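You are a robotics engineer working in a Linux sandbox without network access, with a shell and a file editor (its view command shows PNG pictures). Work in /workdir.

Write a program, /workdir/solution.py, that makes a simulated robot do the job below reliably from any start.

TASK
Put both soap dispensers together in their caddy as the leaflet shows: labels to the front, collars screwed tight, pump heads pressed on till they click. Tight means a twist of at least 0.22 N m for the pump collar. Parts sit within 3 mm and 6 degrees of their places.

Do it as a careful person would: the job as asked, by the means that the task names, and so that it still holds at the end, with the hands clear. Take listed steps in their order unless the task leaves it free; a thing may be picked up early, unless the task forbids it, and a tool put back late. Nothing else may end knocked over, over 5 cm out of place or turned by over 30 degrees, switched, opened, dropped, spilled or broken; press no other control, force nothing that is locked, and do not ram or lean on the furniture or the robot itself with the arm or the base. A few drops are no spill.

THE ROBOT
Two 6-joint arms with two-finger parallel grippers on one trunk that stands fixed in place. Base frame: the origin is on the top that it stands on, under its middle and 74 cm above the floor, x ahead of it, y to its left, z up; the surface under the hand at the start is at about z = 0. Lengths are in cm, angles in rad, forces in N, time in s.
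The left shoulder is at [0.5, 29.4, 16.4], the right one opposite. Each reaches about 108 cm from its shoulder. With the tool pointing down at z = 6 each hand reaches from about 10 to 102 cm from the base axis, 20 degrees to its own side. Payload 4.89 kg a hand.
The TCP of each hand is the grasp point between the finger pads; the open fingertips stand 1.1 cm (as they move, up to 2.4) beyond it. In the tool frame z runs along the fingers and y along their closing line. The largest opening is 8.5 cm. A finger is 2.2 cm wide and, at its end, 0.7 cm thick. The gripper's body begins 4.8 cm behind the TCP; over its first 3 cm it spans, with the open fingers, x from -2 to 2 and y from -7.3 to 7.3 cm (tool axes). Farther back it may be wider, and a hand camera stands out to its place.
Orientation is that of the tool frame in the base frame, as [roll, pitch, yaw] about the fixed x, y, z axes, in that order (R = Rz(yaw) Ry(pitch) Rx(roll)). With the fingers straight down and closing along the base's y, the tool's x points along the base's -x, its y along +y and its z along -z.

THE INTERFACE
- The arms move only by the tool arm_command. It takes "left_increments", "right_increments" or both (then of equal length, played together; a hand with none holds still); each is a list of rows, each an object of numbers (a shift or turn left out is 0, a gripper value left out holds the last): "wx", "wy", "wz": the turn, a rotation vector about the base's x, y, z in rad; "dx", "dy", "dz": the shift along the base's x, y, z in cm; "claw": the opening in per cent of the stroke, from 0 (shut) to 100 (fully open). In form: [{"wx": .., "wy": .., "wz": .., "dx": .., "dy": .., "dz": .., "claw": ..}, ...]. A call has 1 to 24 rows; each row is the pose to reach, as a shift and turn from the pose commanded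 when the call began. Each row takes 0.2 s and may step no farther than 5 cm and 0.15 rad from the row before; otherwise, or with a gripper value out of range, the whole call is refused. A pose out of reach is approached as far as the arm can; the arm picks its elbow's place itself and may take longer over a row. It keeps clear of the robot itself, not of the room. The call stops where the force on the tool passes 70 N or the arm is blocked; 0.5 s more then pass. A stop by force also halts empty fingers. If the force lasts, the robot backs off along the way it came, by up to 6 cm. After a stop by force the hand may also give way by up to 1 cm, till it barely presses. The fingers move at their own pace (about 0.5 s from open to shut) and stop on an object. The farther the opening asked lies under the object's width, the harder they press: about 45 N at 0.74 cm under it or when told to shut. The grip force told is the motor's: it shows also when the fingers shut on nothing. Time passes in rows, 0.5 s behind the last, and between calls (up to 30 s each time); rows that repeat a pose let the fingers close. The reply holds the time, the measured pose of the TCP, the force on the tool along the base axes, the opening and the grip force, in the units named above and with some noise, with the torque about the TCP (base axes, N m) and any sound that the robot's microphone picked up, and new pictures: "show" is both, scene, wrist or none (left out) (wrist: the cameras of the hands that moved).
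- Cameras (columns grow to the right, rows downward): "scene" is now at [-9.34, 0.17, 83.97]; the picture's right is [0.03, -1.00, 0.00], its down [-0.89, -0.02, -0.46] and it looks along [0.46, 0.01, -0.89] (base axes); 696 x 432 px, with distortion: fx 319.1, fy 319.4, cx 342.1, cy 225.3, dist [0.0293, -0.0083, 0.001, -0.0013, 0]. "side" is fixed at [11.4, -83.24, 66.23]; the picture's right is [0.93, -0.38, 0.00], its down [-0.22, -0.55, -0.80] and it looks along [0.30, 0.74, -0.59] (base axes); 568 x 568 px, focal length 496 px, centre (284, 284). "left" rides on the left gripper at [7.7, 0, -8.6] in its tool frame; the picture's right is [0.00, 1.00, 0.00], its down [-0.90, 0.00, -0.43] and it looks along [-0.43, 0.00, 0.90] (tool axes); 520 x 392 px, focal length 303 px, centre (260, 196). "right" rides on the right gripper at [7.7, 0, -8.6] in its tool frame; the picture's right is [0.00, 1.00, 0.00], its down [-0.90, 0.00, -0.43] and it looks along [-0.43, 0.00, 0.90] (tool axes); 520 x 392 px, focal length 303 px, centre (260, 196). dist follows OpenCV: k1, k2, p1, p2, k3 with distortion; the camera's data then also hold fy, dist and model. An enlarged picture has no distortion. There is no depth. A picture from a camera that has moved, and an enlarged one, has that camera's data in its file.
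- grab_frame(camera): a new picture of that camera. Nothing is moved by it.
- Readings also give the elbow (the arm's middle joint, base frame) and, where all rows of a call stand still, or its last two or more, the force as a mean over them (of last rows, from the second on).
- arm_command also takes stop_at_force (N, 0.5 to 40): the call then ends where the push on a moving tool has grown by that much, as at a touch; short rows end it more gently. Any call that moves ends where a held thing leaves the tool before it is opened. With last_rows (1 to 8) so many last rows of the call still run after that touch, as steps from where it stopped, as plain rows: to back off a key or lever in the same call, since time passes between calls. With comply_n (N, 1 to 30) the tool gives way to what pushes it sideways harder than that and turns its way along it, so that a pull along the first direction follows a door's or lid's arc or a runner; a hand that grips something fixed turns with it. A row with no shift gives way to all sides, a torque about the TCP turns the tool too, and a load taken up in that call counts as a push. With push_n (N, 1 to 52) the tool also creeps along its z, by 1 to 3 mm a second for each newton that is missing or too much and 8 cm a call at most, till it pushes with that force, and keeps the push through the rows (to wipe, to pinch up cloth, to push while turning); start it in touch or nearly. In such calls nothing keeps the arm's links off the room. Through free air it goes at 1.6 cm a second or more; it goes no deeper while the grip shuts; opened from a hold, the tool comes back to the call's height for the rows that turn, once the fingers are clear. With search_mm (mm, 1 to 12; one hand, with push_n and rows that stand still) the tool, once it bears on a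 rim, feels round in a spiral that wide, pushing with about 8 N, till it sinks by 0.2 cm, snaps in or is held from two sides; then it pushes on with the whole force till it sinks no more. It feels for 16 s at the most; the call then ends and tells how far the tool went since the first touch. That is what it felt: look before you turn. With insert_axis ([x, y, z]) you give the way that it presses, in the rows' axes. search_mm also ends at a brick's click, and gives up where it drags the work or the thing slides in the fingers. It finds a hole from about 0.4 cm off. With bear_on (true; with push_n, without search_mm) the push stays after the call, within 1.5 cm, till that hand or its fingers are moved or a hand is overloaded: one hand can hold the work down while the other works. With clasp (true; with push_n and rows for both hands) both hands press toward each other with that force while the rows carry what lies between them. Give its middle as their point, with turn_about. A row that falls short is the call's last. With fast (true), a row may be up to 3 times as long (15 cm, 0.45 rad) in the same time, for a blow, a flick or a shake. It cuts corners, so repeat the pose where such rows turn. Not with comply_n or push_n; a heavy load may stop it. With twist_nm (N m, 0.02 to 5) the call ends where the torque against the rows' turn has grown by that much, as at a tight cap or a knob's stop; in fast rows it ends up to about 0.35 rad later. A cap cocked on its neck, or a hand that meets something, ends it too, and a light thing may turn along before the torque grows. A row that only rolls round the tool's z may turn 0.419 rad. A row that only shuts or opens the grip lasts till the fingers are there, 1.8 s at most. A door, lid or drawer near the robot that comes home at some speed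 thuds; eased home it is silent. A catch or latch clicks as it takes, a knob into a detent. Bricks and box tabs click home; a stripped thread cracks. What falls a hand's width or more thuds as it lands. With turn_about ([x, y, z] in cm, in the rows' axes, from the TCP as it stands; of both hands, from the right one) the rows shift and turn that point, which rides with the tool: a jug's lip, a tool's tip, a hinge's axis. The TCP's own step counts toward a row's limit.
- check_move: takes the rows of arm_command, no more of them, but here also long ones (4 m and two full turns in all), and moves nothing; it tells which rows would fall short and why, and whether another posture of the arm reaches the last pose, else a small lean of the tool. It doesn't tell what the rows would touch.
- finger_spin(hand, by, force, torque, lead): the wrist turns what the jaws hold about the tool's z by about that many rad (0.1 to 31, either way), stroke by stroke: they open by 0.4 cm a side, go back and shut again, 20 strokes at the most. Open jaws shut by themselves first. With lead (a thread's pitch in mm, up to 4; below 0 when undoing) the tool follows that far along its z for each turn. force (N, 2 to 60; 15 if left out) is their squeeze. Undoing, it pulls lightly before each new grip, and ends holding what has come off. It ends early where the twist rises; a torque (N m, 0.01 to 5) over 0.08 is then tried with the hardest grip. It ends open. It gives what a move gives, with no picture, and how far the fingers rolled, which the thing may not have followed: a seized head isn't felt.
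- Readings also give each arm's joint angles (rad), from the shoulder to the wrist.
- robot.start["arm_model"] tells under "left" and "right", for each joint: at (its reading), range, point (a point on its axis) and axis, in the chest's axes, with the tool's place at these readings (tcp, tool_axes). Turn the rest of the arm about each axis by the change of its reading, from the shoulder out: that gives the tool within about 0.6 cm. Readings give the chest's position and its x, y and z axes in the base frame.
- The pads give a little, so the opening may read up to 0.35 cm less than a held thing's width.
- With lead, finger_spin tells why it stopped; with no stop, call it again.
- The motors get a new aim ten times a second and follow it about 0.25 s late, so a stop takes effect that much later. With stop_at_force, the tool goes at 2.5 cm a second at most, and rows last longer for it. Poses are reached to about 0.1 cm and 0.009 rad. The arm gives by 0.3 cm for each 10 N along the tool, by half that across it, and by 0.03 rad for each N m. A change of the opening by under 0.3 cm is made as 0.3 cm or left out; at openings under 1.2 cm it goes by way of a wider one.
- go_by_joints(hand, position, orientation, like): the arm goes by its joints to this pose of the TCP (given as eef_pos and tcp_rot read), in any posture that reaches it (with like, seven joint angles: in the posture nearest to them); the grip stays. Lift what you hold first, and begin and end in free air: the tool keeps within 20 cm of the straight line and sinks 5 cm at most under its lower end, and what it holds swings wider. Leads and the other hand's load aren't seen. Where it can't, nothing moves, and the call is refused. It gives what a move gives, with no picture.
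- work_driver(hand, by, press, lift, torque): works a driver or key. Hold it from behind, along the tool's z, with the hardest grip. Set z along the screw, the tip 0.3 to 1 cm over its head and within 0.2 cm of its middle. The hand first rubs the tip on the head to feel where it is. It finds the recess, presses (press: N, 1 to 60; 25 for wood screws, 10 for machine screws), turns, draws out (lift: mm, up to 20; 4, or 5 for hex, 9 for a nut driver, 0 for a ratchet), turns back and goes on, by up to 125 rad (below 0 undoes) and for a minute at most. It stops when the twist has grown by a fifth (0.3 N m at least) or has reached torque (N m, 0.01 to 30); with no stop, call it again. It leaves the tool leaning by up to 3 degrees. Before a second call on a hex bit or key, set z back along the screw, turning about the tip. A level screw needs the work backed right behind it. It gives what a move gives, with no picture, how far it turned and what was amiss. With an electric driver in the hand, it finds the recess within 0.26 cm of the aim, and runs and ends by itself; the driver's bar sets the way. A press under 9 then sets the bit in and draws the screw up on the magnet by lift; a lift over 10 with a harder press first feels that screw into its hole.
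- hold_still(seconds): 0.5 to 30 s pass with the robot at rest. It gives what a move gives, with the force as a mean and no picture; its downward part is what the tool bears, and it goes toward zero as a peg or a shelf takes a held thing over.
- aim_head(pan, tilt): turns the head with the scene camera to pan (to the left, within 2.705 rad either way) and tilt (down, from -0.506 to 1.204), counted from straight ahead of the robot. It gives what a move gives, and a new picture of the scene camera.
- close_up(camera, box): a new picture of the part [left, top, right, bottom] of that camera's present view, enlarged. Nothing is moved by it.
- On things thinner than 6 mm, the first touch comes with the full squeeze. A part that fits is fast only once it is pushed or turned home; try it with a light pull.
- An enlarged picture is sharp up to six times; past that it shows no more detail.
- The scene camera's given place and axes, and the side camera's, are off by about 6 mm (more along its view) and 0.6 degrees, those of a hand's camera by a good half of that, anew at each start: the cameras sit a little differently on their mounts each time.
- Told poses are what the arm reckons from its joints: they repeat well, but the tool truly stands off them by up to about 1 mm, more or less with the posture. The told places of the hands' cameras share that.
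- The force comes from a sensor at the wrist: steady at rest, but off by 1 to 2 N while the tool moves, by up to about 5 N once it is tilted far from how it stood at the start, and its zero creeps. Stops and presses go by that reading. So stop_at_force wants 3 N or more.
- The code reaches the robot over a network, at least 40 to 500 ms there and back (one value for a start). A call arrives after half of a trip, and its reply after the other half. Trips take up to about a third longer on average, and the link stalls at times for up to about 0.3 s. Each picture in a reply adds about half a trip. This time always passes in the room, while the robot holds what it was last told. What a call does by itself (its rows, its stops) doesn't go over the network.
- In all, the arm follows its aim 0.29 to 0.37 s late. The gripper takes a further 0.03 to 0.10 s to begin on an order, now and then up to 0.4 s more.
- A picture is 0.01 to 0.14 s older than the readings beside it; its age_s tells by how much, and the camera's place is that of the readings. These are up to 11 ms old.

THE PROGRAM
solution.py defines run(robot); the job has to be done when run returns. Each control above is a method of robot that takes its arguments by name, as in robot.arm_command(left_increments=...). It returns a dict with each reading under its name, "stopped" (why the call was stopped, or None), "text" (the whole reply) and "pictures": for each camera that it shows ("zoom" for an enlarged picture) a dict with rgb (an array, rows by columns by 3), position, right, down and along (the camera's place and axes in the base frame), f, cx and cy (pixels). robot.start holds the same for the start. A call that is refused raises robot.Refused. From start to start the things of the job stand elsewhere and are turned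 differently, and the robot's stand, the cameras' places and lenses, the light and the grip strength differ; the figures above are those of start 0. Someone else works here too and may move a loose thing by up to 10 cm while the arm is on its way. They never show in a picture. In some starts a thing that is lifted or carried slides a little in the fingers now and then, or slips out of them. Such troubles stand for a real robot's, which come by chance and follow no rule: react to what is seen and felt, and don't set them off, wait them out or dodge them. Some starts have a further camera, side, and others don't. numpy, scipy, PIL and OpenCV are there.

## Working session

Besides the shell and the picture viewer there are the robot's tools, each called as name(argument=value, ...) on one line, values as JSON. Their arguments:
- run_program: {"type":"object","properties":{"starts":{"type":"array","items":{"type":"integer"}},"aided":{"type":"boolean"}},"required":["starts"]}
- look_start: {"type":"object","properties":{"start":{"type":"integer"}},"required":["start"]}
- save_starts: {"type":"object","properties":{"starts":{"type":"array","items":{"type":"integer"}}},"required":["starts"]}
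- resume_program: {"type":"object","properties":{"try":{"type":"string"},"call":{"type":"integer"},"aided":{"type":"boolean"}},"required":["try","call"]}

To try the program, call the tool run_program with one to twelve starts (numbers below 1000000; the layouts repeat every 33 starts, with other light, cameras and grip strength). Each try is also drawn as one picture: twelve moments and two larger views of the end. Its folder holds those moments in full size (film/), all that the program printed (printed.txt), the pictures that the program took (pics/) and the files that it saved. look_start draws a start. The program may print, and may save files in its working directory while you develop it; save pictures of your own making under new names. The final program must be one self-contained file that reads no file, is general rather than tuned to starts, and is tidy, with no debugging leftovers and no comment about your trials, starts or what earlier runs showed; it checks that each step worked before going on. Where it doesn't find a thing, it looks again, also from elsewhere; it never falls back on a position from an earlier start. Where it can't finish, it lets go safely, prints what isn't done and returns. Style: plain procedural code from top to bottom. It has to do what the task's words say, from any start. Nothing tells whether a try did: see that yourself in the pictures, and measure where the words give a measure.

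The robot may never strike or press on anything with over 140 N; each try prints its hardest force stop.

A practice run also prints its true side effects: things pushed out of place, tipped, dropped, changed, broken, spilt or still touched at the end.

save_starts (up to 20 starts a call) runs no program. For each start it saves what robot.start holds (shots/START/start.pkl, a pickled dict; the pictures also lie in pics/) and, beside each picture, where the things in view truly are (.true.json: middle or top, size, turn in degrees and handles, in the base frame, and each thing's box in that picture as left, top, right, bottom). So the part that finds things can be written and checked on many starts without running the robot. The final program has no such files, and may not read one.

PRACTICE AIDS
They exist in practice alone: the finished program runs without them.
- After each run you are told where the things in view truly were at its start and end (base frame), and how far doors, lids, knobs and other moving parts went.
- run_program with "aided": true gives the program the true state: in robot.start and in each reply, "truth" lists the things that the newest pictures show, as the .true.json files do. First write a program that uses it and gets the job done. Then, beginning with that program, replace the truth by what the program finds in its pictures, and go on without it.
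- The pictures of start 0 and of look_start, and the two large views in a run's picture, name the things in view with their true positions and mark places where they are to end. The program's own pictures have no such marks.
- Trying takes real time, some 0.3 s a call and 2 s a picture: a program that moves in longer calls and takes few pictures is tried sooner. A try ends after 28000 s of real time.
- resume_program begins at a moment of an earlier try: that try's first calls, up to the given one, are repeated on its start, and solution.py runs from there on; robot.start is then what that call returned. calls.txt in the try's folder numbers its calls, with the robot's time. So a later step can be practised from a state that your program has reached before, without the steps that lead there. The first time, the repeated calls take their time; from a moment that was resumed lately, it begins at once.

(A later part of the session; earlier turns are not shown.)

```bash
cd /workdir && ls && wc -l src/* && cat src/a_geometry.py src/b_vision.py
```

```text
base.py
cv1.py
dev.py
e1.py
e2.py
e3.py
e4.py
e5.py
e6.py
e7.py
e8.py
e9.py
gv.py
kin.py
o1.txt
o2.txt
pics
runs
sh.py
sheet.py
shots
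solution.py
src
src_old
start0
t_bot.py
t_cal.py
t_dim.py
t_dimb.py
t_fin.py
t_fix.py
t_res.py
t_ring.py
t_small.py
t_sp.py
tab.py
tab2.py
v
  253 src/a_geometry.py
  202 src/b_vision.py
  171 src/c_find.py
  208 src/d_arms.py
  110 src/e_moves.py
  104 src/f_survey.py
  199 src/g_handle.py
  194 src/h_steps.py
 1441 total
import functools
import itertools
from types import SimpleNamespace

import cv2
import numpy as np
from scipy.spatial import ConvexHull
from scipy.spatial.transform import Rotation

HANDS = ('left', 'right')
X, Y, Z = np.eye(3)
S = SimpleNamespace()                   # the robot, its last reply and all that is known of the bench


# ---------------------------------------------------------------- frames

def unit(v):
    v = np.asarray(v, float)
    return v / (np.sqrt((v * v).sum(-1, keepdims=True)) + 1e-12)


def frame(place=(0, 0, 0), turn=(0, 0, 0)):
    T = np.eye(4)
    T[:3, :3] = cv2.Rodrigues(np.asarray(turn, float))[0]
    T[:3, 3] = place
    return T


def frame_from_axes(place, axes):
    return frame(place, Rotation.from_matrix(np.transpose(axes)).as_rotvec())


def turned(axis, degrees):
    return frame(turn=axis * np.radians(degrees))


def turn_of(T):
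    return Rotation.from_matrix(T[:3, :3]).as_rotvec()


def inverse(T):
    back = T.copy()
    back[:3, :3] = T[:3, :3].T
    back[:3, 3] = -T[:3, 3] @ T[:3, :3]
    return back


def apply(T, points):
    return np.asarray(points, float) @ T[:3, :3].T + T[:3, 3]


def nudged(T, shift, turn, pivot):
    """T turned about the pivot and then shifted, all in the outer frame."""
    return frame(pivot + shift, turn) @ frame(-pivot) @ T


def angle_between(a, b):
    return np.degrees(np.arccos(np.clip(unit(a) @ unit(b), -1, 1)))


def gap_between(A, B):
    return np.linalg.norm(A[:3, 3] - B[:3, 3])


def yaw_of(T):
    return np.degrees(np.arctan2(T[1, 0], T[0, 0]))


def aligning(a, b):
    """The shortest turn that takes the direction a to b."""
    return unit(np.cross(a, b)) * np.radians(angle_between(a, b))


def spread(reach, step):
    return np.linspace(-reach, reach, 2 * int(round(reach / step)) + 1)


def grid(*axes):
    return np.stack(np.meshgrid(*axes, indexing='ij'), -1).reshape(-1, len(axes)).astype(float)


# ---------------------------------------------------------------- shapes
# A shape is a set of convex solids. Its z is its upright axis, its x its front, its origin under its foot.

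def ring(z, radius, half_x=0, half_y=0, sides=40):
    """A circle, or with half_x and half_y a rectangle of those half sizes with corners of that radius."""
    a = (np.arange(sides) + 0.5) * 2 * np.pi / sides
    core = np.maximum([half_x - radius, half_y - radius], 0)
    round_part = np.c_[np.cos(a), np.sin(a)]
    return np.c_[np.sign(round_part) * core + radius * round_part, np.full(sides, z)]


def lathe(*profile, sides=40):
    return np.vstack([ring(*step, sides=sides) for step in profile])


def oblong(z, half_x, half_y, x=0, y=0):
    return np.array([(x + i * half_x, y + j * half_y, z) for i, j in ((1, 1), (-1, 1), (-1, -1), (1, -1))])


def bore_lines(height, radius, chamfer):
    """The rims of a chamfered hole along z, as seen from above and from below."""
    inner = [ring(z, radius) for z in (chamfer, height - chamfer)]
    return ([(path, Z) for path in (ring(height, radius + chamfer), *inner)]
            + [(path, -Z) for path in (ring(0, radius + chamfer), *inner)])


def planes_of(points):
    return np.unique(ConvexHull(points).equations.round(5), axis=0)


def edges_of(points, bend):
    """Rows of start, end, the normals of both faces and whether the edge shows from any side."""
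    hull = ConvexHull(points)
    normals = hull.equations[:, :3]
    rows = []
    for i, k in itertools.product(range(len(normals)), range(3)):
        j = hull.neighbors[i, k]
        if i < j and normals[i] @ normals[j] < 0.99999:
            a, b = hull.points[np.delete(hull.simplices[i], k)]
            rows.append(np.r_[a, b, normals[i], normals[j], angle_between(normals[i], normals[j]) > bend])
    return rows


def make_shape(solids, lines=(), plain=(), bore=0, bend=25, tint=(0, 0, 0), spacing=0.15):
    """lines: (closed path, normal of its face). plain: solids whose edges aren't looked for. bore: radius of a hole along z.
    tint: weights of log brightness, log red/green and log green/blue that tell the thing from wood."""
    rows = [row for points in solids for row in edges_of(points, bend)]
    rows += [np.r_[a, b, normal, normal, 1] for path, normal in lines for a, b in zip(path, np.roll(path, 1, 0))]
    samples = []
    for row in rows:
        span = row[3:6] - row[:3]
        count = max(1, int(round(np.linalg.norm(span) / spacing)))
        samples += [np.r_[row[:3] + span * (i + 0.5) / count, unit(span), row[6:], np.linalg.norm(span) / count]
                    for i in range(count)]
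    samples = np.reshape(samples, (-1, 14))
    side_a, side_b = (np.c_[normals, -(normals * samples[:, :3]).sum(1)] for normals in (samples[:, 6:9], samples[:, 9:12]))
    solids = [np.asarray(points, float) for points in (*solids, *plain)]
    corners = np.vstack(solids)
    middle = (corners.min(0) + corners.max(0)) / 2
    return SimpleNamespace(solids=solids, planes=[planes_of(points) for points in solids], corners=corners, middle=middle,
                           radius=np.linalg.norm(corners - middle, axis=1).max(), height=corners[:, 2].max(), bore=bore,
                           point=samples[:, :3], tangent=samples[:, 3:6], side_a=side_a, side_b=side_b,
                           sharp=samples[:, 12] > 0, length=samples[:, 13], tint=np.array(tint, 'f4'))


GREY, DARK, WHITE = (0, -1.8, -1.8), (-0.5, -1.0, -1.0), (0.4, -1.5, -1.5)
AMBER, GREEN, PALE = (0, 4, 0), (0, -1.6, 0), (2, 0, 0)
POCKETS = {'amber bottle': -4.6, 'green bottle': 4.6}
CADDY_FLOOR, CADDY_TOP, BOARD_TOP = 0.8, 3.6, 1.0
RACK_PLACES = [(-7.5, -4.5, 1.4), (-7.5, 4.5, 1.4)]
BOTTLE = [np.vstack([lathe((0, 0.8, 2.68, 2.68), (9.18, 0.8, 2.68, 2.68), (9.39, 0.7, 2.51, 2.51), sides=16), ring(9.6, 1.4, sides=16)]),
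          lathe((9.4, 1.4), (11.3, 1.4))]
STEM = [lathe((10.14, 0.385), (13.29, 0.385), (13.4, 0.285), sides=24)]
MOUTH = [(ring(11.3, 1.4), Z), (ring(11.3, 1.1), Z)]
SHAPES = {
    'caddy': make_shape([], [(oblong(CADDY_TOP, 4.4, 9), Z)] + [(oblong(CADDY_TOP, 2.78, 2.78, y=y), Z) for y in POCKETS.values()],
                        [grid((-4.4, 4.4), (-9, 9), (0, CADDY_TOP))], spacing=0.4),
    'bottle board': make_shape([grid((-10, 10), (-10, 10), (0, BOARD_TOP))], tint=PALE, spacing=1),
    'pump board': make_shape([grid((-11, 11), (-11, 11), (0, BOARD_TOP)), grid((-8.95, -6.05), (-7.1, 7.1), (10.6, 11.4))],
                             plain=[grid((-8.5, -6.5), (-1.5, 1.5), (BOARD_TOP, 10.6))], tint=PALE, spacing=1),
    'leaflet': make_shape([[(x - back, y, z) for x, z in ((9.65, 0), (-3.8, 26.5)) for y in (-21, 21) for back in (0, 0.4)]],
                          plain=[[(x, y, z) for x, z in ((9.2, 0), (-9.65, 0), (-4.2, 26.2)) for y in (-21, 21)]], tint=GREY, spacing=1.5),
    'basket': make_shape([lathe((0, 3.5, 15, 10.5), (6.5, 4, 16, 11.5), sides=16)], tint=(0.8, 0, 1.2), spacing=1.5),
    'amber bottle': make_shape(BOTTLE, MOUTH, bend=180, tint=AMBER, spacing=0.4),
    'green bottle': make_shape(BOTTLE, MOUTH, bend=180, tint=GREEN, spacing=0.4),
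    'label': make_shape([grid((2.69, 2.7), (-1.75, 1.75), (4.25, 7.75))], tint=PALE),
    'seal': make_shape([lathe((0.63, 1.39), (0.8, 1.39)), lathe((0, 1.05), (0.63, 1.05))],
                       bore_lines(0.8, 0.775, 0.07), bore=0.775, tint=GREY),
    'insert': make_shape([*STEM, lathe((10, 1.29), (10.14, 1.29)), lathe((6.5, 0.225), (7.3, 0.675), (10, 0.675), sides=24),
                          lathe((0, 0.225), (6.5, 0.225), sides=16)], tint=WHITE),
    'collar': make_shape([lathe((0, 1.75), (2, 1.74))], [(ring(2, 0.425), Z), (ring(0, 1.45), -Z)], tint=AMBER),
    'sleeve': make_shape([lathe((0, 0.717), (0.04, 0.757), (1.16, 0.757), (1.2, 0.717))],
                         bore_lines(1.2, 0.42, 0.09), bore=0.42, tint=GREY, spacing=0.1),
    'head': make_shape([lathe((1.2, 1.3), (2, 1.3), (2.2, 1.1)), lathe((0, 0.75), (1.2, 0.75)),
                        grid((1, 3.95), (-0.39, 0.39), (1.38, 1.93))], tint=DARK),
    'arm base': make_shape([], plain=[lathe((0, 7.6), (2, 7.6), sides=16), lathe((0, 6.1), (22.5, 6.1), sides=16)]),
    'room': make_shape([], plain=[lathe((0, 6.5), (90, 6.5), sides=12), grid((-30, 90), (76, 80), (0, 120))]),
    'unknown': make_shape([], plain=[grid((14, 70), (-15, 70), (0, 15)), grid((50, 70), (-40, 45), (0, 27))]),
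}


def fingertip(gap):
    """How far the fingertips stand beyond the TCP at that opening."""
    return np.sqrt(5.71 ** 2 - (gap / 2 - 0.49) ** 2) - 3.25


@functools.lru_cache(None)
def gripper_shape(gap):
    """The fingers and the palm in the tool frame, as far as the hand camera can see them."""
    tip, y = fingertip(gap), gap / 2
    finger = [grid((-1.1, 1.1), (y, y + 0.7), (tip - 3.75, tip)), grid((-0.8, 0.8), (y + 0.7, y + 1.35), (tip - 3.75, tip - 0.5)),
              np.array([(x, *p) for x in (-1.8, 1.8) for p in ((y + 0.2, tip - 3.6), (y + 3.1, tip - 4.2), (7, -8), (1, -8))])]
    return make_shape([], plain=finger + [points * (1, -1, 1) for points in finger] + [grid((-2, 2), (-3, 3), (-10, -4.8))])


def make_thing(kind, pose):
    return SimpleNamespace(kind=kind, shape=SHAPES[kind], pose=pose, score=0.0, tried=[])


def middle_of(thing):
    return apply(thing.pose, thing.shape.middle)


def tilt_of(pose):
    return angle_between(pose[:3, 2], Z)


def planes_in(things):
    """The planes of all the things' solids in the outer frame, solid by solid."""
    return [planes @ back for thing in things for back in [inverse(thing.pose)] for planes in thing.shape.planes]


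def screened(points, eye, solids, grown=-0.03):
    """For each point and each solid, grown by so much: whether the solid hides the point from the eye."""
    if not solids:
        return np.zeros((len(points), 0), bool)
    planes, firsts = np.vstack(solids), np.cumsum([0] + [len(planes) for planes in solids[:-1]])
    start = planes[:, :3] @ points.T + (planes[:, 3:] - grown)
    slope = planes[:, :3] @ (eye - points).T + 1e-9
    crossing = -start / slope
    enters = np.maximum.reduceat(np.where(slope < 0, crossing, 0), firsts)
    leaves = np.minimum.reduceat(np.where(slope > 0, crossing, 1), firsts)
    return (np.maximum(enters, 0) < np.minimum(leaves, 1)).T


def self_screened(points, eye, shape):
    hidden = screened(points, eye, shape.planes).any(1)
    if shape.bore:
        mouth = shape.height - 0.1 if eye[2] > 0 else 0.1
        leaving = points + (eye - points) * ((mouth - points[:, 2:]) / (eye[2] - points[:, 2:])).clip(0, 1)
        hidden &= np.maximum(np.hypot(*points.T[:2]), np.hypot(*leaving.T[:2])) > shape.bore + 0.02
    return hidden


def outline(shape, pose, eye, screens, count):
    """Up to that many points on the edges that the eye sees past the screens, in the shape's frame.
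    With them their directions, outward normals (0 off the silhouette), the length per point and the share that is seen."""
    local_eye = apply(inverse(pose), eye)
    a, b = (side[:, :3] @ local_eye + side[:, 3] > 0 for side in (shape.side_a, shape.side_b))
    seen = np.flatnonzero(np.where(shape.sharp, a | b, a != b))
    run = np.cumsum(shape.length[seen])
    if not len(seen):
        return SimpleNamespace(point=np.zeros((0, 3)))
    seen = seen[np.searchsorted(run, (np.arange(count) + 0.5) / count * run[-1])]
    points, ray = shape.point[seen], unit(local_eye - shape.point[seen])
    outward = unit(np.cross(shape.tangent[seen], ray))
    outward *= np.sign((outward * (shape.side_a[seen] + shape.side_b[seen])[:, :3]).sum(1))[:, None]
    hidden, inner = self_screened(np.r_[points, points + 0.15 * outward - ray * 2 * shape.radius], local_eye, shape).reshape(2, -1)
    outward[(a == b)[seen] | inner] = 0
    free = ~hidden & ~screened(apply(pose, points), eye, screens).any(1)
    return SimpleNamespace(point=points[free], tangent=shape.tangent[seen][free], outward=outward[free], length=run[-1] / count,
                           share=free.sum() / max(1, (~hidden).sum()))

# ---------------------------------------------------------------- pictures

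def camera_pose(picture):
    return frame_from_axes(picture['position'], [picture['right'], picture['down'], picture['along']])


def make_view(hand, picture, gap):
    """A picture with its colour and edge maps. Edges are kept as doubled-angle vectors."""
    smooth = cv2.GaussianBlur(picture['rgb'].astype('f4'), (0, 0), 1.0)
    level = cv2.GaussianBlur(smooth, (0, 0), 4) + 10
    gx, gy = (cv2.Sobel(smooth, -1, *order, scale=1 / 8) / level for order in ((1, 0), (0, 1)))
    edges = np.dstack([(gx * gx - gy * gy).sum(2), (2 * gx * gy).sum(2)])
    r, g, b = np.moveaxis(np.log(smooth + 6), 2, 0)
    told = camera_pose(picture)
    fingers = SimpleNamespace(shape=gripper_shape(round(gap, 1)), pose=told @ inverse(S.mount[hand]))
    return SimpleNamespace(hand=hand, told=told, f=picture['f'], centre=np.array([picture['cx'], picture['cy']]) - 0.5,
                           size=np.array(smooth.shape[1::-1]), colour=np.dstack([(r + g + b) / 3, r - g, g - b]), edges=edges,
                           fingers=fingers, maps={}, rgb=picture['rgb'])


def eye_pose(view):
    return view.told @ S.correction[view.hand]


def project(view, points):
    local = apply(inverse(eye_pose(view)), points)
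    return local[..., :2] / np.maximum(local[..., 2:], 0.1) * view.f + view.centre


def pixels_per_cm(view, point):
    return view.f / max(apply(inverse(eye_pose(view)), point)[2], 1.0)


def in_picture(view, pixels, border=3):
    inside = (pixels > border) & (pixels < view.size - 1 - border)
    return inside[..., 0] & inside[..., 1]


def sample(image, pixels):
    """The image's values at a two-dimensional array of pixels."""
    return cv2.remap(image, np.ascontiguousarray(pixels, 'f4'), None, cv2.INTER_LINEAR, borderMode=cv2.BORDER_REPLICATE)


def saturated(power):
    return power / (power + 0.04 ** 2)


def across(edges, normals):
    """How strongly the sampled edge vectors run across the normals."""
    x, y = normals[..., 0], normals[..., 1]
    return edges[..., 0] * (x * x - y * y) + edges[..., 1] * 2 * x * y


def blurred_edges(view, blur):
    """Edges thinned to lines, then spread so that a clear one gives about 1 within the blur (pixels)."""
    if 'thin' not in view.maps:
        power = np.linalg.norm(view.edges, axis=2)
        angle = np.arctan2(view.edges[..., 1], view.edges[..., 0]) / 2
        here, step = np.dstack(np.meshgrid(*map(np.arange, view.size))), np.dstack([np.cos(angle), np.sin(angle)])
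        crest = (power >= sample(power, here + step)) & (power > sample(power, here - step))
        view.maps['thin'] = view.edges * (crest * saturated(power) / (power + 1e-12))[..., None]
    blur = 1.3 ** round(np.log(max(blur, 0.8)) / np.log(1.3))
    if blur not in view.maps:
        view.maps[blur] = cv2.GaussianBlur(view.maps['thin'], (0, 0), blur) * np.float32(2.5 * blur)
    return view.maps[blur]


def cover(view, things, margin=4):
    """A mask that is 0 where the fingers or the things are in the picture and 1 elsewhere."""
    mask = np.ones(view.size[::-1], 'f4')
    for thing in (view.fingers, *things):
        for points in thing.shape.solids:
            corners = project(view, apply(thing.pose, points)).clip(-9000, 9000).astype('i4')
            cv2.fillConvexPoly(mask, cv2.convexHull(corners), 0)
    mask[[0, -1]] = mask[:, [0, -1]] = 0
    return cv2.erode(mask, np.ones((2 * margin + 1,) * 2, 'u1'))


# ---------------------------------------------------------------- matching shapes to pictures

def sights(middle, radius, views, others):
    """The views that take in a ball at that place, each with the solids that may hide some of it."""
    found, solids = [], planes_in(others)
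    for view in views:
        if in_picture(view, project(view, middle), -radius * pixels_per_cm(view, middle)):
            around = solids + planes_in([view.fingers])
            near = screened(middle[None], eye_pose(view)[:3, 3], around, radius)[0]
            found.append((view, list(itertools.compress(around, near))))
    return found


def support(shape, pose, shifts, view, edge, blur):
    """For each shift of the pose and each point of the edge: its pixel, and how well edges and colour bear it out (up to 1)."""
    back = inverse(eye_pose(view))
    to_eye = back @ pose
    local = (apply(to_eye, edge.point) + (shifts @ back[:3, :3].T)[:, None]).astype('f4')
    rays = local[..., :2] / np.maximum(local[..., 2:], 1)
    pixels = rays * np.float32(view.f) + view.centre.astype('f4')
    along = (edge.tangent @ to_eye[:3, :3].T).astype('f4')
    normals = (along[:, :2] - rays * along[:, 2:])[..., ::-1] * np.float32([1, -1])
    scale = pixels_per_cm(view, apply(pose, shape.middle))
    value = (across(sample(blurred_edges(view, blur * scale), pixels), normals) / (normals ** 2).sum(2)).clip(0, 1)
    rim = edge.outward.any(1)
    if shape.tint.any() and rim.any():
        out = (edge.outward[rim] @ to_eye[:3, :3].T).astype('f4')
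        out = (out[:, :2] - rays[:, rim] * out[:, 2:]) * np.float32(max(1.5, (blur + 0.03 * shape.radius) * scale))
        contrast = (sample(view.colour, pixels[:, rim] - out) - sample(view.colour, pixels[:, rim] + out)) @ shape.tint
        value[:, rim] = (value[:, rim] + contrast.clip(-1, 1)) / 2
    return pixels, value


def rate(shape, pose, shifts, seen_in, blur, strict=False):
    """How well the shape shows in the sights, for each shift of the pose: 0 (not) to 1.
    strict: the weaker half of the silhouette counts as much as all the rest."""
    total, weight, most = np.zeros(len(shifts)), np.zeros(len(shifts)), 0
    for view, screens in seen_in:
        edge = outline(shape, pose, eye_pose(view)[:3, 3], screens, 72)
        if len(edge.point) > 3:
            pixels, value = support(shape, pose, shifts, view, edge, blur)
            inside, scale = in_picture(view, pixels), pixels_per_cm(view, apply(pose, shape.middle))
            rim = np.sort(value[0, inside[0] & edge.outward.any(1)])
            if strict and len(rim) > 3:
                value = (value + rim[:len(rim) // 2].mean()) / 2
            total += (value * inside).mean(1) * edge.share * scale
            weight += inside.mean(1) * edge.share * scale
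            most = max(most, scale)
    return total / (weight + 0.25 * most + 1e-9)


def score_of(thing, seen_in):
    return rate(thing.shape, thing.pose, np.zeros((1, 3)), seen_in, 0.03, strict=True)[0]


def outlines(thing, seen_in):
    edges = [(view, outline(thing.shape, thing.pose, eye_pose(view)[:3, 3], screens, 130)) for view, screens in seen_in]
    return [(view, edge) for view, edge in edges if len(edge.point) > 3]


def measure(thing, view, edge, reach):
    """For each edge point: the point, the gradient of its pixel offset by its place, the offset to the nearest edge, a weight."""
    pose = eye_pose(view)
    to_eye = inverse(pose) @ thing.pose
    local, along = apply(to_eye, edge.point), edge.tangent @ to_eye[:3, :3].T
    depth = np.maximum(local[:, 2:], 1)
    rays, scale = local[:, :2] / depth, view.f / depth
    pixels, along = rays * view.f + view.centre, (along[:, :2] - rays * along[:, 2:]) * scale
    span = edge.length * np.hypot(*along.T) * in_picture(view, pixels)
    along = unit(along)
    normals = along[:, ::-1] * (1, -1)
    sigma = max(1.2, reach * scale.mean())
    steps = spread(2.5 * sigma + 1.5, 1)
    line = (pixels[:, None] + steps[:, None] * normals[:, None]).astype('f4')
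    edges = sum(sample(view.edges, line + (k * along[:, None]).astype('f4')) for k in (-1.5, 0, 1.5)) / 3
    strength = np.sqrt(np.maximum(across(edges, normals[:, None]), 0))
    before, at, after = strength[:, :-2], strength[:, 1:-1], strength[:, 2:]
    merit = ((at >= before) & (at > after)) * saturated(at ** 2) * np.exp(-0.5 * (steps[1:-1] / sigma) ** 2)
    best = np.arange(len(local)), merit.argmax(1)
    before, at, after = before[best], at[best], after[best]
    offsets = steps[1:-1][best[1]] + ((after - before) / (2 * np.maximum(2 * at - before - after, 1e-9))).clip(-1, 1) * (steps[1] - steps[0])
    slopes = (np.c_[normals, -(normals * rays).sum(1)] * scale) @ pose[:3, :3].T
    return apply(thing.pose, edge.point), slopes, offsets, merit[best] * span / (span.sum() / 40 + 6) / sigma ** 2


def fit(thing, seen_in, give, reach, axes=np.eye(3)):
    """Moves the thing onto its edges. give: how far it may shift (cm) and turn (rad) along each of the axes."""
    prior, moved = np.diag(1 / np.square(give)), np.zeros(6)
    for steps in ((1, 0.7, 0.5), (0.35, 0.25, 0.15), (0.08, 0, 0)):
        edges = outlines(thing, seen_in)
        for step in steps:
            pivot = middle_of(thing)
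            normal, pull = prior.copy(), -prior @ moved
            for view, edge in edges:
                points, slopes, offsets, weights = measure(thing, view, edge, step * reach)
                J = np.hstack([slopes @ axes, np.cross(points - pivot, slopes) @ axes])
                normal += J.T * weights @ J
                pull += J.T * weights @ offsets
            change = np.linalg.solve(normal, pull)
            moved += change
            thing.pose = nudged(thing.pose, axes @ change[:3], axes @ change[3:], pivot)
    thing.score = score_of(thing, seen_in)
    return thing.score


def fit_mount(hand, caddy, seen_in):
    """Finds how the camera sits on the hand, together with the caddy's place, from views at several wrist angles."""
    prior = np.diag(1 / np.square([1, 1, 0.02, 0.001, 0.001, 0.1] + [0.3, 0.3, 0.6] + [0.005] * 3))
    moved = np.zeros(12)
    for step in np.r_[0.4 * 0.75 ** np.arange(10), 0, 0, 0]:
        pivot = middle_of(caddy)
        normal, pull = prior.copy(), -prior @ moved
        for view, edge in outlines(caddy, seen_in):
            points, slopes, offsets, weights = measure(caddy, view, edge, step)
            R, eye = eye_pose(view)[:3, :3], eye_pose(view)[:3, 3]
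            J = np.hstack([slopes, np.cross(points - pivot, slopes), -slopes @ R, -np.cross(points - eye, slopes) @ R])
            normal += J.T * weights @ J
            pull += J.T * weights @ offsets
        change = np.linalg.solve(normal, pull)
        moved += change
        caddy.pose = nudged(caddy.pose, change[:3], change[3:6], pivot)
        S.correction[hand] = S.correction[hand] @ frame(change[6:9], change[9:])
    return min(score_of(caddy, [sight]) for sight in seen_in)
```

```bash
cd /workdir && cat src/c_find.py src/d_arms.py
```

```text
# ---------------------------------------------------------------- finding things

FREE = (1, 1, 1, 0.3, 0.3, 0.3)
LEVEL = (1, 1, 0.003, 0.0005, 0.0005, 0.3)
FIXTURES = {'caddy': ((18, 48), (-25, 35), 50), 'pump board': ((22, 48), (-42, 12), 20), 'bottle board': ((22, 48), (10, 56), 25),
            'leaflet': ((44, 70), (-20, 32), 20), 'basket': ((24, 48), (-70, -26), 12)}


def of_kind(*kinds):
    return [thing for thing in S.things if thing.kind in kinds]


def all_but(*things):
    return [other for other in S.things if not any(other is thing for thing in things)]


def sights_of(thing, views, reach=0.5):
    return sights(middle_of(thing), thing.shape.radius + reach, views, all_but(thing))


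def depth_in(thing, points):
    """The points' distances from the thing, at the least; below 0 inside it."""
    local = apply(inverse(thing.pose), points)
    return np.min([(local @ planes[:, :3].T + planes[:, 3]).max(1) for planes in thing.shape.planes], axis=0)


def ground_under(place):
    """The height of what a thing at that place would lie on."""
    for caddy, y in itertools.product(of_kind('caddy'), POCKETS.values()):
        if np.abs(apply(inverse(caddy.pose), place)[:2] - (0, y)).max() < 2.2:
            return CADDY_FLOOR
    for kinds, top in ((['caddy'], CADDY_TOP), (['bottle board', 'pump board'], BOARD_TOP)):
        if any(depth_in(thing, [(*place[:2], top - 0.5)])[0] < 0 for thing in of_kind(*kinds)):
            return top
    return 0.0


def resting(shape, turn, place, ground):
    """The pose with that turn, its middle over the place and its lowest point on the ground."""
    pose = turn.copy()
    pose[:3, 3] = 0
    pose[:3, 3] = np.r_[(place - apply(pose, shape.middle))[:2], ground - apply(pose, shape.corners)[:, 2].min()]
    return pose


def find_fixture(kind, views):
    """Searches the bench for a piece of furniture that faces the robot."""
    shape, (x_range, y_range, yaw_reach) = SHAPES[kind], FIXTURES[kind]
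    centre = np.array([np.mean(x_range), np.mean(y_range), 0])
    places = grid(np.arange(*x_range), np.arange(*y_range), [0])
    for other in S.things:
        places = places[depth_in(other, places + 0.5 * Z) > np.abs(shape.corners[:, :2]).max(0).min() - 3]
    shifts = places - centre
    masks, found = [cover(view, []) for view in views], []
    for yaw in 180 + spread(yaw_reach, 70 / shape.radius):
        pose = frame(centre) @ turned(Z, yaw)
        edge = outline(shape, pose, centre + (-20, 0, 200), [], 60)
        total, weight = 0, 15
        for view, mask in zip(views, masks):
            pixels, value = support(shape, pose, shifts, view, edge, 0.6)
            shown = sample(mask, pixels)
            total, weight = total + (value * shown).sum(1), weight + shown.sum(1)
        found.append(((total / weight).max(), frame(shifts[(total / weight).argmax()]) @ pose))
    things = [make_thing(kind, pose) for _, pose in sorted(found, key=lambda entry: -entry[0])[:3]]
    return max(things, key=lambda thing: fit(thing, sights_of(thing, views), LEVEL, 0.8))


def blobs(kind, views, count):
    """The places where the kind's colour stands out most from its surroundings."""
    shape, step = SHAPES[kind], 0.3
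    xs, ys = np.arange(2, 72, step), np.arange(-62, 74, step)
    size, heights = (2.0, (2.7, 5.7)) if kind in POCKETS else (min(0.45 * shape.radius, 0.8), (1.0, 2.0))
    masks = [cover(view, [thing for thing in S.things if 'board' not in thing.kind]) for view in views]
    found = []
    for z in heights:
        cells = grid(xs, ys, [z]).reshape(len(xs), len(ys), 3)
        total = weight = 0
        for view, mask in zip(views, masks):
            pixels = project(view, cells)
            seen = sample(mask, pixels)
            value = sample(view.colour @ shape.tint, pixels) * seen
            near, far = ([cv2.GaussianBlur(image, (0, 0), k * size / step) + 1e-6 for image in (value, seen)] for k in (1, 2.5))
            share = near[1] * seen
            total, weight = total + share * (near[0] / near[1] - far[0] / far[1]), weight + share
        response = total / (weight + 0.3)
        peaks = (response == cv2.dilate(response, np.ones((int(3 * size / step) | 1,) * 2))) & (response > 0.04)
        found += zip(response[peaks], cells[peaks])
    places = []
    for _, place in sorted(found, key=lambda entry: -entry[0]):
        if all(np.hypot(*(place - other)[:2]) > 2 * size for other in places):
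            places.append(place)
    return places[:count]


def attitudes(kind, tilt):
    """Turns in which a thing of that kind may lie at that tilt."""
    if tilt in (0, 180):
        spins = range(0, 90, 15) if kind in POCKETS else range(0, 360, 15) if kind == 'head' else [0]
        return [turned(Z, spin) @ turned(Y, tilt) for spin in spins]
    rolls = (0, 45) if kind in POCKETS and tilt < 90 else (90, 270) if (kind, tilt) == ('head', 90) else [0]
    headings = range(0, 360, 10 if kind == 'insert' else 30 if tilt < 50 and kind != 'head' else 18)
    return [turned(Z, heading) @ turned(Y, tilt) @ turned(Z, roll) for heading in headings for roll in rolls]


def settle(thing, seen_in, reach):
    """Fits the thing freely; where it comes out close to lying flat on the ground, it is held to that."""
    fit(thing, seen_in, FREE, reach)
    faces = (-Z, X, -X, Y, -Y) if thing.kind in POCKETS else (-Z, Z)
    down = min((thing.pose[:3, :3] @ face for face in faces), key=lambda normal: normal[2])
    middle, level = middle_of(thing), frame(turn=aligning(down, -Z)) @ thing.pose
    flats = [make_thing(thing.kind, resting(thing.shape, level, middle, ground))
             for ground in {ground_under(middle + 0.4 * way) for way in (X, -X, Y, -Y)}]
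    flats = [flat for flat in flats if gap_between(flat.pose, level) < 2]
    if flats and angle_between(down, -Z) < (6 if thing.kind in POCKETS else 25):
        flat = max(flats, key=lambda flat: fit(flat, seen_in, LEVEL, 0.5 * reach))
        if flat.score > thing.score - 0.05:
            thing.pose, thing.score = flat.pose, flat.score
    return thing.score


def identify(kind, place, views, tilts, reach, others, ground=None):
    """The thing of that kind near the place that suits the views best."""
    shape, ground = SHAPES[kind], ground or ground_under(place)
    step = min(0.7, 0.2 * shape.radius)
    shifts = grid(spread(reach, step), spread(reach, step), [0])
    seen_in = sights(np.r_[place[:2], ground + shape.middle[2]], shape.radius + reach, views, others)
    guesses = []
    for tilt in tilts:
        poses = [resting(shape, turn, place, ground) for turn in attitudes(kind, tilt)]
        scores = np.array([rate(shape, pose, shifts, seen_in, 0.5 * step) for pose in poses])
        which, shift = np.unravel_index(scores.argmax(), scores.shape)
        guesses.append((scores.max(), make_thing(kind, frame(shifts[shift]) @ poses[which])))
    best = max(score for score, _ in guesses)
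    return max((thing for score, thing in guesses if score >= best - 0.25 * abs(best)), key=lambda thing: settle(thing, seen_in, 0.7 * step))


TILTS = {'amber bottle': (0, 18, 40, 62, 90), 'green bottle': (0, 18, 40, 62, 90), 'seal': (0, 45, 135, 180),
         'collar': (0, 30, 90, 180), 'sleeve': (0, 90), 'head': (0, 25, 90, 180), 'insert': (90,)}


def find_parts(kind, views, count):
    """What may be parts of that kind, the clearest first. Tipped poses are tried where upright ones don't make up the count."""
    reach = 3.0 if kind in POCKETS else 0.35 * SHAPES[kind].radius + 0.3
    racked = [make_thing(kind, board.pose @ frame(place)) for board in of_kind('pump board') for place in RACK_PLACES if kind == 'insert']
    racked = [insert for insert in racked if fit(insert, sights_of(insert, views), LEVEL, 0.2) > 0.2]
    if len(racked) >= count:
        return sorted(racked, key=lambda thing: -thing.score)
    places = blobs(kind, views, 2 if kind in POCKETS else 7)
    found = [identify(kind, place, views, TILTS[kind][:None if kind in POCKETS else 1], reach, S.things) for place in places]
    for i in np.argsort([-thing.score for thing in found]):
        if sum(thing.score > 0.3 for thing in found) < count and found[i].score < 0.3 and kind not in POCKETS:
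            found[i] = identify(kind, places[i], views, TILTS[kind], reach, S.things)
    return sorted(racked + found, key=lambda thing: -thing.score)


def label_signs(bottle, views):
    """For the bottle's front, left, back and right: above 0 where the label shows, below 0 where the side is seen bare, else 0."""
    signs = np.zeros(4)
    for side in range(4):
        label = make_thing('label', bottle.pose @ turned(Z, 90 * side))
        points = apply(label.pose, grid([2.7], spread(1.75, 0.9), 6 + spread(1.75, 0.9)))
        shifts = grid([0], spread(0.2, 0.1), spread(0.2, 0.1)) @ label.pose[:3, :3].T
        for view, screens in sights(middle_of(label), label.shape.radius, views, all_but(bottle)):
            eye = eye_pose(view)[:3, 3]
            slant = unit(eye - middle_of(label)) @ label.pose[:3, 0]
            shown = np.mean(in_picture(view, project(view, points)) & ~screened(points, eye, screens).any(1))
            if slant > 0.25 and shown > 0.6:
                score = rate(label.shape, label.pose, shifts, [(view, screens)], 0.05).max()
                signs[side] += (score - 0.33) * slant * pixels_per_cm(view, middle_of(label))
    return signs


# ---------------------------------------------------------------- the arms and the room they need
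# The robot is taken as balls: rows of x, y, z and radius.

TURNING = [0, 1, 3, 4, 5, 6]
DOWNWARD = turned(Y, 180)
SNUG, ROOMY = 0.08, 2.0


def tool_pose(hand):
    return frame(S.reply[hand + '_eef_pos'], Rotation.from_euler('xyz', S.reply[hand + '_tcp_rot']).as_rotvec())


def joints_of(hand):
    return np.array(S.reply[hand + '_joint angles'])[TURNING]


def gap_of(hand):
    return S.reply[hand + '_finger_gap']


def other_hand(hand):
    return HANDS[hand == 'left']


def beads(start, end, radius):
    count = int(np.linalg.norm(np.subtract(end, start)) / radius) + 2
    return np.c_[np.linspace(start, end, count), np.full(count, radius)]


def make_arm(hand):
    start, model = S.robot.start, S.robot.start['arm_model'][hand]
    chest = frame_from_axes(start['chest position'], start['chest axes'])
    tool = chest @ frame_from_axes(model['tcp'], model['tool_axes'])
    points, axes = apply(chest, np.array(model['point'])[TURNING]), unit(np.array(model['axis'])[TURNING] @ chest[:3, :3].T)
    twists = np.zeros((6, 4, 4))
    twists[:, :3, :3], twists[:, :3, 3] = np.cross(np.eye(3), axes[:, None]), np.cross(points, axes)
    base, shoulder, elbow, wrist, knee, heel = points
    side = unit(shoulder - base)
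    parts = [beads(base + 4 * side, shoulder + 2 * side, 6.3),
             np.r_[beads(shoulder, elbow + 13 * side, 5.5), beads(elbow + 2 * side, elbow + 14 * side, 5.8)],
             beads(elbow, wrist, 4.3), beads(wrist - 2 * side, knee, 4.6), beads(knee, heel, 5.0)]
    limits = np.array(model['range'])[TURNING] + (0.1, -0.1)
    limits[2, 0], limits[4] = 0.3, (0.4, np.pi - 0.4)
    return SimpleNamespace(at=np.array(model['at'])[TURNING], limits=limits, points=points, axes=axes, twists=twists, tool=tool,
                           balls=np.vstack(parts), link=np.repeat(range(5), [len(part) for part in parts]))


def link_poses(arm, joints):
    """For each posture, how each link has moved from the model's posture."""
    turn = (np.atleast_2d(joints) - arm.at).T[..., None, None]
    twists = arm.twists[:, None]
    steps = np.eye(4) + np.sin(turn) * twists + (1 - np.cos(turn)) * (twists @ twists)
    return np.stack(list(itertools.accumulate(steps, np.matmul)), 1)


def carried_by(poses, points):
    return (poses[..., :3, :3] @ points[..., :3, None])[..., 0] + poses[..., :3, 3]


def postures(hand, poses):
    """Joint angles for each of the tool poses, elbow up as at the start, and whether they reach it."""
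    arm = S.arms[hand]
    joints = np.tile(arm.at, (len(poses), 1))
    for _ in range(30):
        links = link_poses(arm, joints)
        tools = links[:, 5] @ arm.tool
        turn = Rotation.from_matrix(poses[:, :3, :3] @ tools[:, :3, :3].swapaxes(1, 2)).as_rotvec()
        error = np.c_[poses[:, :3, 3] - tools[:, :3, 3], 20 * turn]
        if np.abs(error).max() < 0.005:
            break
        axes = (links[..., :3, :3] @ arm.axes[..., None])[..., 0]
        J = np.dstack([np.cross(axes, tools[:, None, :3, 3] - carried_by(links, arm.points)), 20 * axes])
        step = np.linalg.solve(J @ J.swapaxes(1, 2) + 0.5 * np.eye(6), J @ error[..., None])[..., 0]
        joints += step / np.maximum(1, 2.5 * np.abs(step).max(1, keepdims=True))
        joints[:, :5] = joints[:, :5].clip(*arm.limits[:5].T)
    joints[:, 5] = (joints[:, 5] + np.pi) % (2 * np.pi) - np.pi
    return joints, (np.abs(error).max(1) < 0.05) & (np.abs(joints[:, 5]) < arm.limits[5, 1])


@functools.lru_cache(None)
def gripper_balls(gap):
    tip, y = fingertip(gap), gap / 2
    finger = [beads((x, y + 0.35, tip - 0.35), (x, y + 0.35, tip - 3.4), 0.35)[::2] for x in (-0.75, -0.25, 0.25, 0.75)]
    finger += [beads((x, y + 0.95, tip - 0.95), (x, y + 0.95, tip - 3.4), 0.4)[::2] for x in (-0.4, 0.4)]
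    finger += [beads((x, y + 1.3, tip - 4.8), (x, y + 2.2, tip - 4.8), 1.15) for x in (-0.8, 0.8)]
    finger += [beads((x, y + 2.4, tip - 5.8), (x, 5.7, -8.5), 1.5) for x in (-0.6, 0.6)]
    finger = np.vstack(finger)
    palm = [beads((x, -2.2, -5.5), (x, 2.2, -5.5), 0.8)[::2] for x in (-1.3, 0, 1.3)] + [beads((0, -2.2, -8), (0, 2.2, -8), 2.5)]
    body = [beads((0, 0, -12.5), (0, 0, -21), 4.3), [(-4.4, 0, -10.5, 2.6), (5, 0, -11, 2.3), (8.4, 0, -10.2, 2.9)]]
    return np.vstack([finger, finger * (1, -1, 1, 1), *palm, *body])


def tool_balls(hand, gap):
    """The gripper and what it holds, in the tool frame."""
    balls = gripper_balls(round(gap, 1))
    if S.held and S.held.hand == hand:
        points = S.held.shape.point[::len(S.held.shape.point) // 70 + 1]
        balls = np.r_[balls, np.c_[apply(S.held.grip, points), np.zeros(len(points))]]
    return balls


def room_among(things, centres, radii, reach=ROOMY + 1):
    """How far each ball is from the nearest of the things, up to the reach."""
    shape = centres.shape[:-1]
    centres, radii = centres.reshape(-1, 3), np.broadcast_to(radii, shape).ravel()
    room = np.full(len(centres), reach)
    for thing in things:
        corners = apply(thing.pose, thing.shape.corners)
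        outside = np.maximum(corners.min(0) - centres, centres - corners.max(0)).clip(0)
        distance = np.sqrt(np.einsum('ij,ij->i', outside, outside))
        near = np.flatnonzero(distance - radii < reach)
        if len(near):
            depth = depth_in(thing, centres[near])
            room[near] = np.minimum(room[near], np.where(distance[near] > 0, np.maximum(depth, distance[near]), depth) - radii[near])
    return room.reshape(shape)


def room_between(centres, radii, other_centres, other_radii):
    squares = ((centres ** 2).sum(-1)[..., None] + (other_centres ** 2).sum(-1)[..., None, :]
               - 2 * centres @ other_centres.swapaxes(-1, -2))
    return (np.sqrt(squares.clip(0)) - other_radii).min(-1) - radii


def arm_centres(hand, joints):
    arm = S.arms[hand]
    return carried_by(link_poses(arm, joints)[:, arm.link], arm.balls)


def tool_room(poses, balls, things):
    centres = carried_by(poses[:, None], balls)
    return np.minimum(room_among(things, centres, balls[:, 3]), centres[..., 2] - balls[:, 3])


def room_at(hand, poses, joints, gap, things, both_arms=False):
    """For each tool pose and each ball of that arm: its distance from the things, the bench top and the rest of the robot."""
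    arm, balls = S.arms[hand], tool_balls(hand, gap)
    centres = np.hstack([arm_centres(hand, joints), carried_by(poses[:, None], balls)])
    radii, link = np.r_[arm.balls[:, 3], balls[:, 3]], np.r_[arm.link, np.full(len(balls), 5)]
    room = np.minimum(room_among([thing for thing in things if thing.kind != 'arm base'], centres, radii), centres[..., 2] - radii)
    room[:, link > 1] = np.minimum(room[:, link > 1], room_among(of_kind('arm base'), centres[:, link > 1], radii[link > 1]))
    for far, near in ((link > 2, link < 2), (link == 5, link == 2)):
        room[:, far] = np.minimum(room[:, far], room_between(centres[:, far], radii[far], centres[:, near], radii[near]))
    if both_arms:
        other = other_hand(hand)
        hand_balls = tool_balls(other, gap_of(other))
        other_centres = np.r_[arm_centres(other, joints_of(other))[0], apply(tool_pose(other), hand_balls[:, :3])]
        room = np.minimum(room, room_between(centres, radii, other_centres, np.r_[S.arms[other].balls[:, 3], hand_balls[:, 3]]) - 1.5)
    return room


def effort(hand, poses, gap, things):
    """For each tool pose, how far, cramped and awkward it is for that arm; infinite where it can't be taken."""
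    poses = np.reshape(poses, (-1, 4, 4))
    cost = np.full(len(poses), np.inf)
    if len(poses):
        joints, reached = postures(hand, poses)
        poses, joints, arm = poses[reached], joints[reached], S.arms[hand]
        room = room_at(hand, poses, joints, gap, things)
        way = np.abs(joints - joints_of(hand)) @ (0.6, 0.2, 0.2, 0.2, 0.2, 0.15)
        cramped = (ROOMY - room[:, :len(arm.balls)].min(1, initial=ROOMY))
        awkward = (np.abs(joints[:, [0, 4, 5]] - (0, np.pi / 2, 0)) - (0.7, 0.6, 2.2)).clip(0) @ (4, 2, 2)
        cost[reached] = np.where(room.min(1, initial=ROOMY) > SNUG, way + cramped + awkward, np.inf)
    return cost


def straight(start, goal, step=4.4, angle=0.135):
    """Poses along the straight way, no farther apart than that."""
    shift, turn = goal[:3, 3] - start[:3, 3], turn_of(goal @ inverse(start))
    count = int(max(np.linalg.norm(shift) / step, np.linalg.norm(turn) / angle)) + 1
    return [nudged(start, shift * k / count, turn * k / count, start[:3, 3]) for k in range(1, count + 1)]


def swing(hand, start, goal):
    """Poses along the way on which the joints turn evenly from one posture to the other."""
    arm = S.arms[hand]
    fine = link_poses(arm, np.linspace(start, goal, 300))[:, 5] @ arm.tool
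    shifts = np.linalg.norm(np.diff(fine[:, :3, 3], axis=0), axis=1)
    turns = Rotation.from_matrix(fine[1:, :3, :3] @ fine[:-1, :3, :3].swapaxes(1, 2)).magnitude()
    run = np.cumsum(np.maximum(shifts / 4.1, turns / 0.125))
    count = int(run[-1]) + 1
    return list(fine[1:][np.searchsorted(run, np.arange(1, count + 1) / count * run[-1] - 1e-9)])


def raised(pose, balls, level):
    """The pose, lifted if need be till the balls are above the level."""
    return frame(Z * max(0, level - (apply(pose, balls[:, :3])[:, 2] - balls[:, 3]).min())) @ pose


def route(hand, goal, gap):
    """Tool poses that lead to the goal clear of everything: up, across and down. None if there is no such way."""
    start, balls, things = tool_pose(hand), tool_balls(hand, gap), all_but(S.held)
    middle = frame((40, 22 if hand == 'left' else -22, 42)) @ DOWNWARD
    levels = ([0] if gap_between(start, goal) < 5 else []) + [19, 27, 35, 10]
    for level, via in [(level, []) for level in levels] + [(level, [middle]) for level in (19, 30, 10)]:
        stations = np.array([raised(start, balls, level), *via, raised(goal, balls, level)])
        joints = postures(hand, stations)[0]
        poses = [start] + (straight(start, stations[0]) if gap_between(start, stations[0]) > 0.1 else [])
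        for here, there in zip(joints, joints[1:]):
            poses += swing(hand, here, there)
        poses = np.array(poses + straight(poses[-1], goal))
        joints, reached = postures(hand, poses)
        room = room_at(hand, poses, joints, gap, things, both_arms=True)
        wanted = np.minimum(ROOMY, np.minimum(room[0], room[-1])) - 0.3
        if reached[3:].all() and room[-1].min() > 0 and (room > wanted).all() and np.abs(np.diff(joints, axis=0)).max() < 0.8:
            return list(poses[1:])
    return None
```

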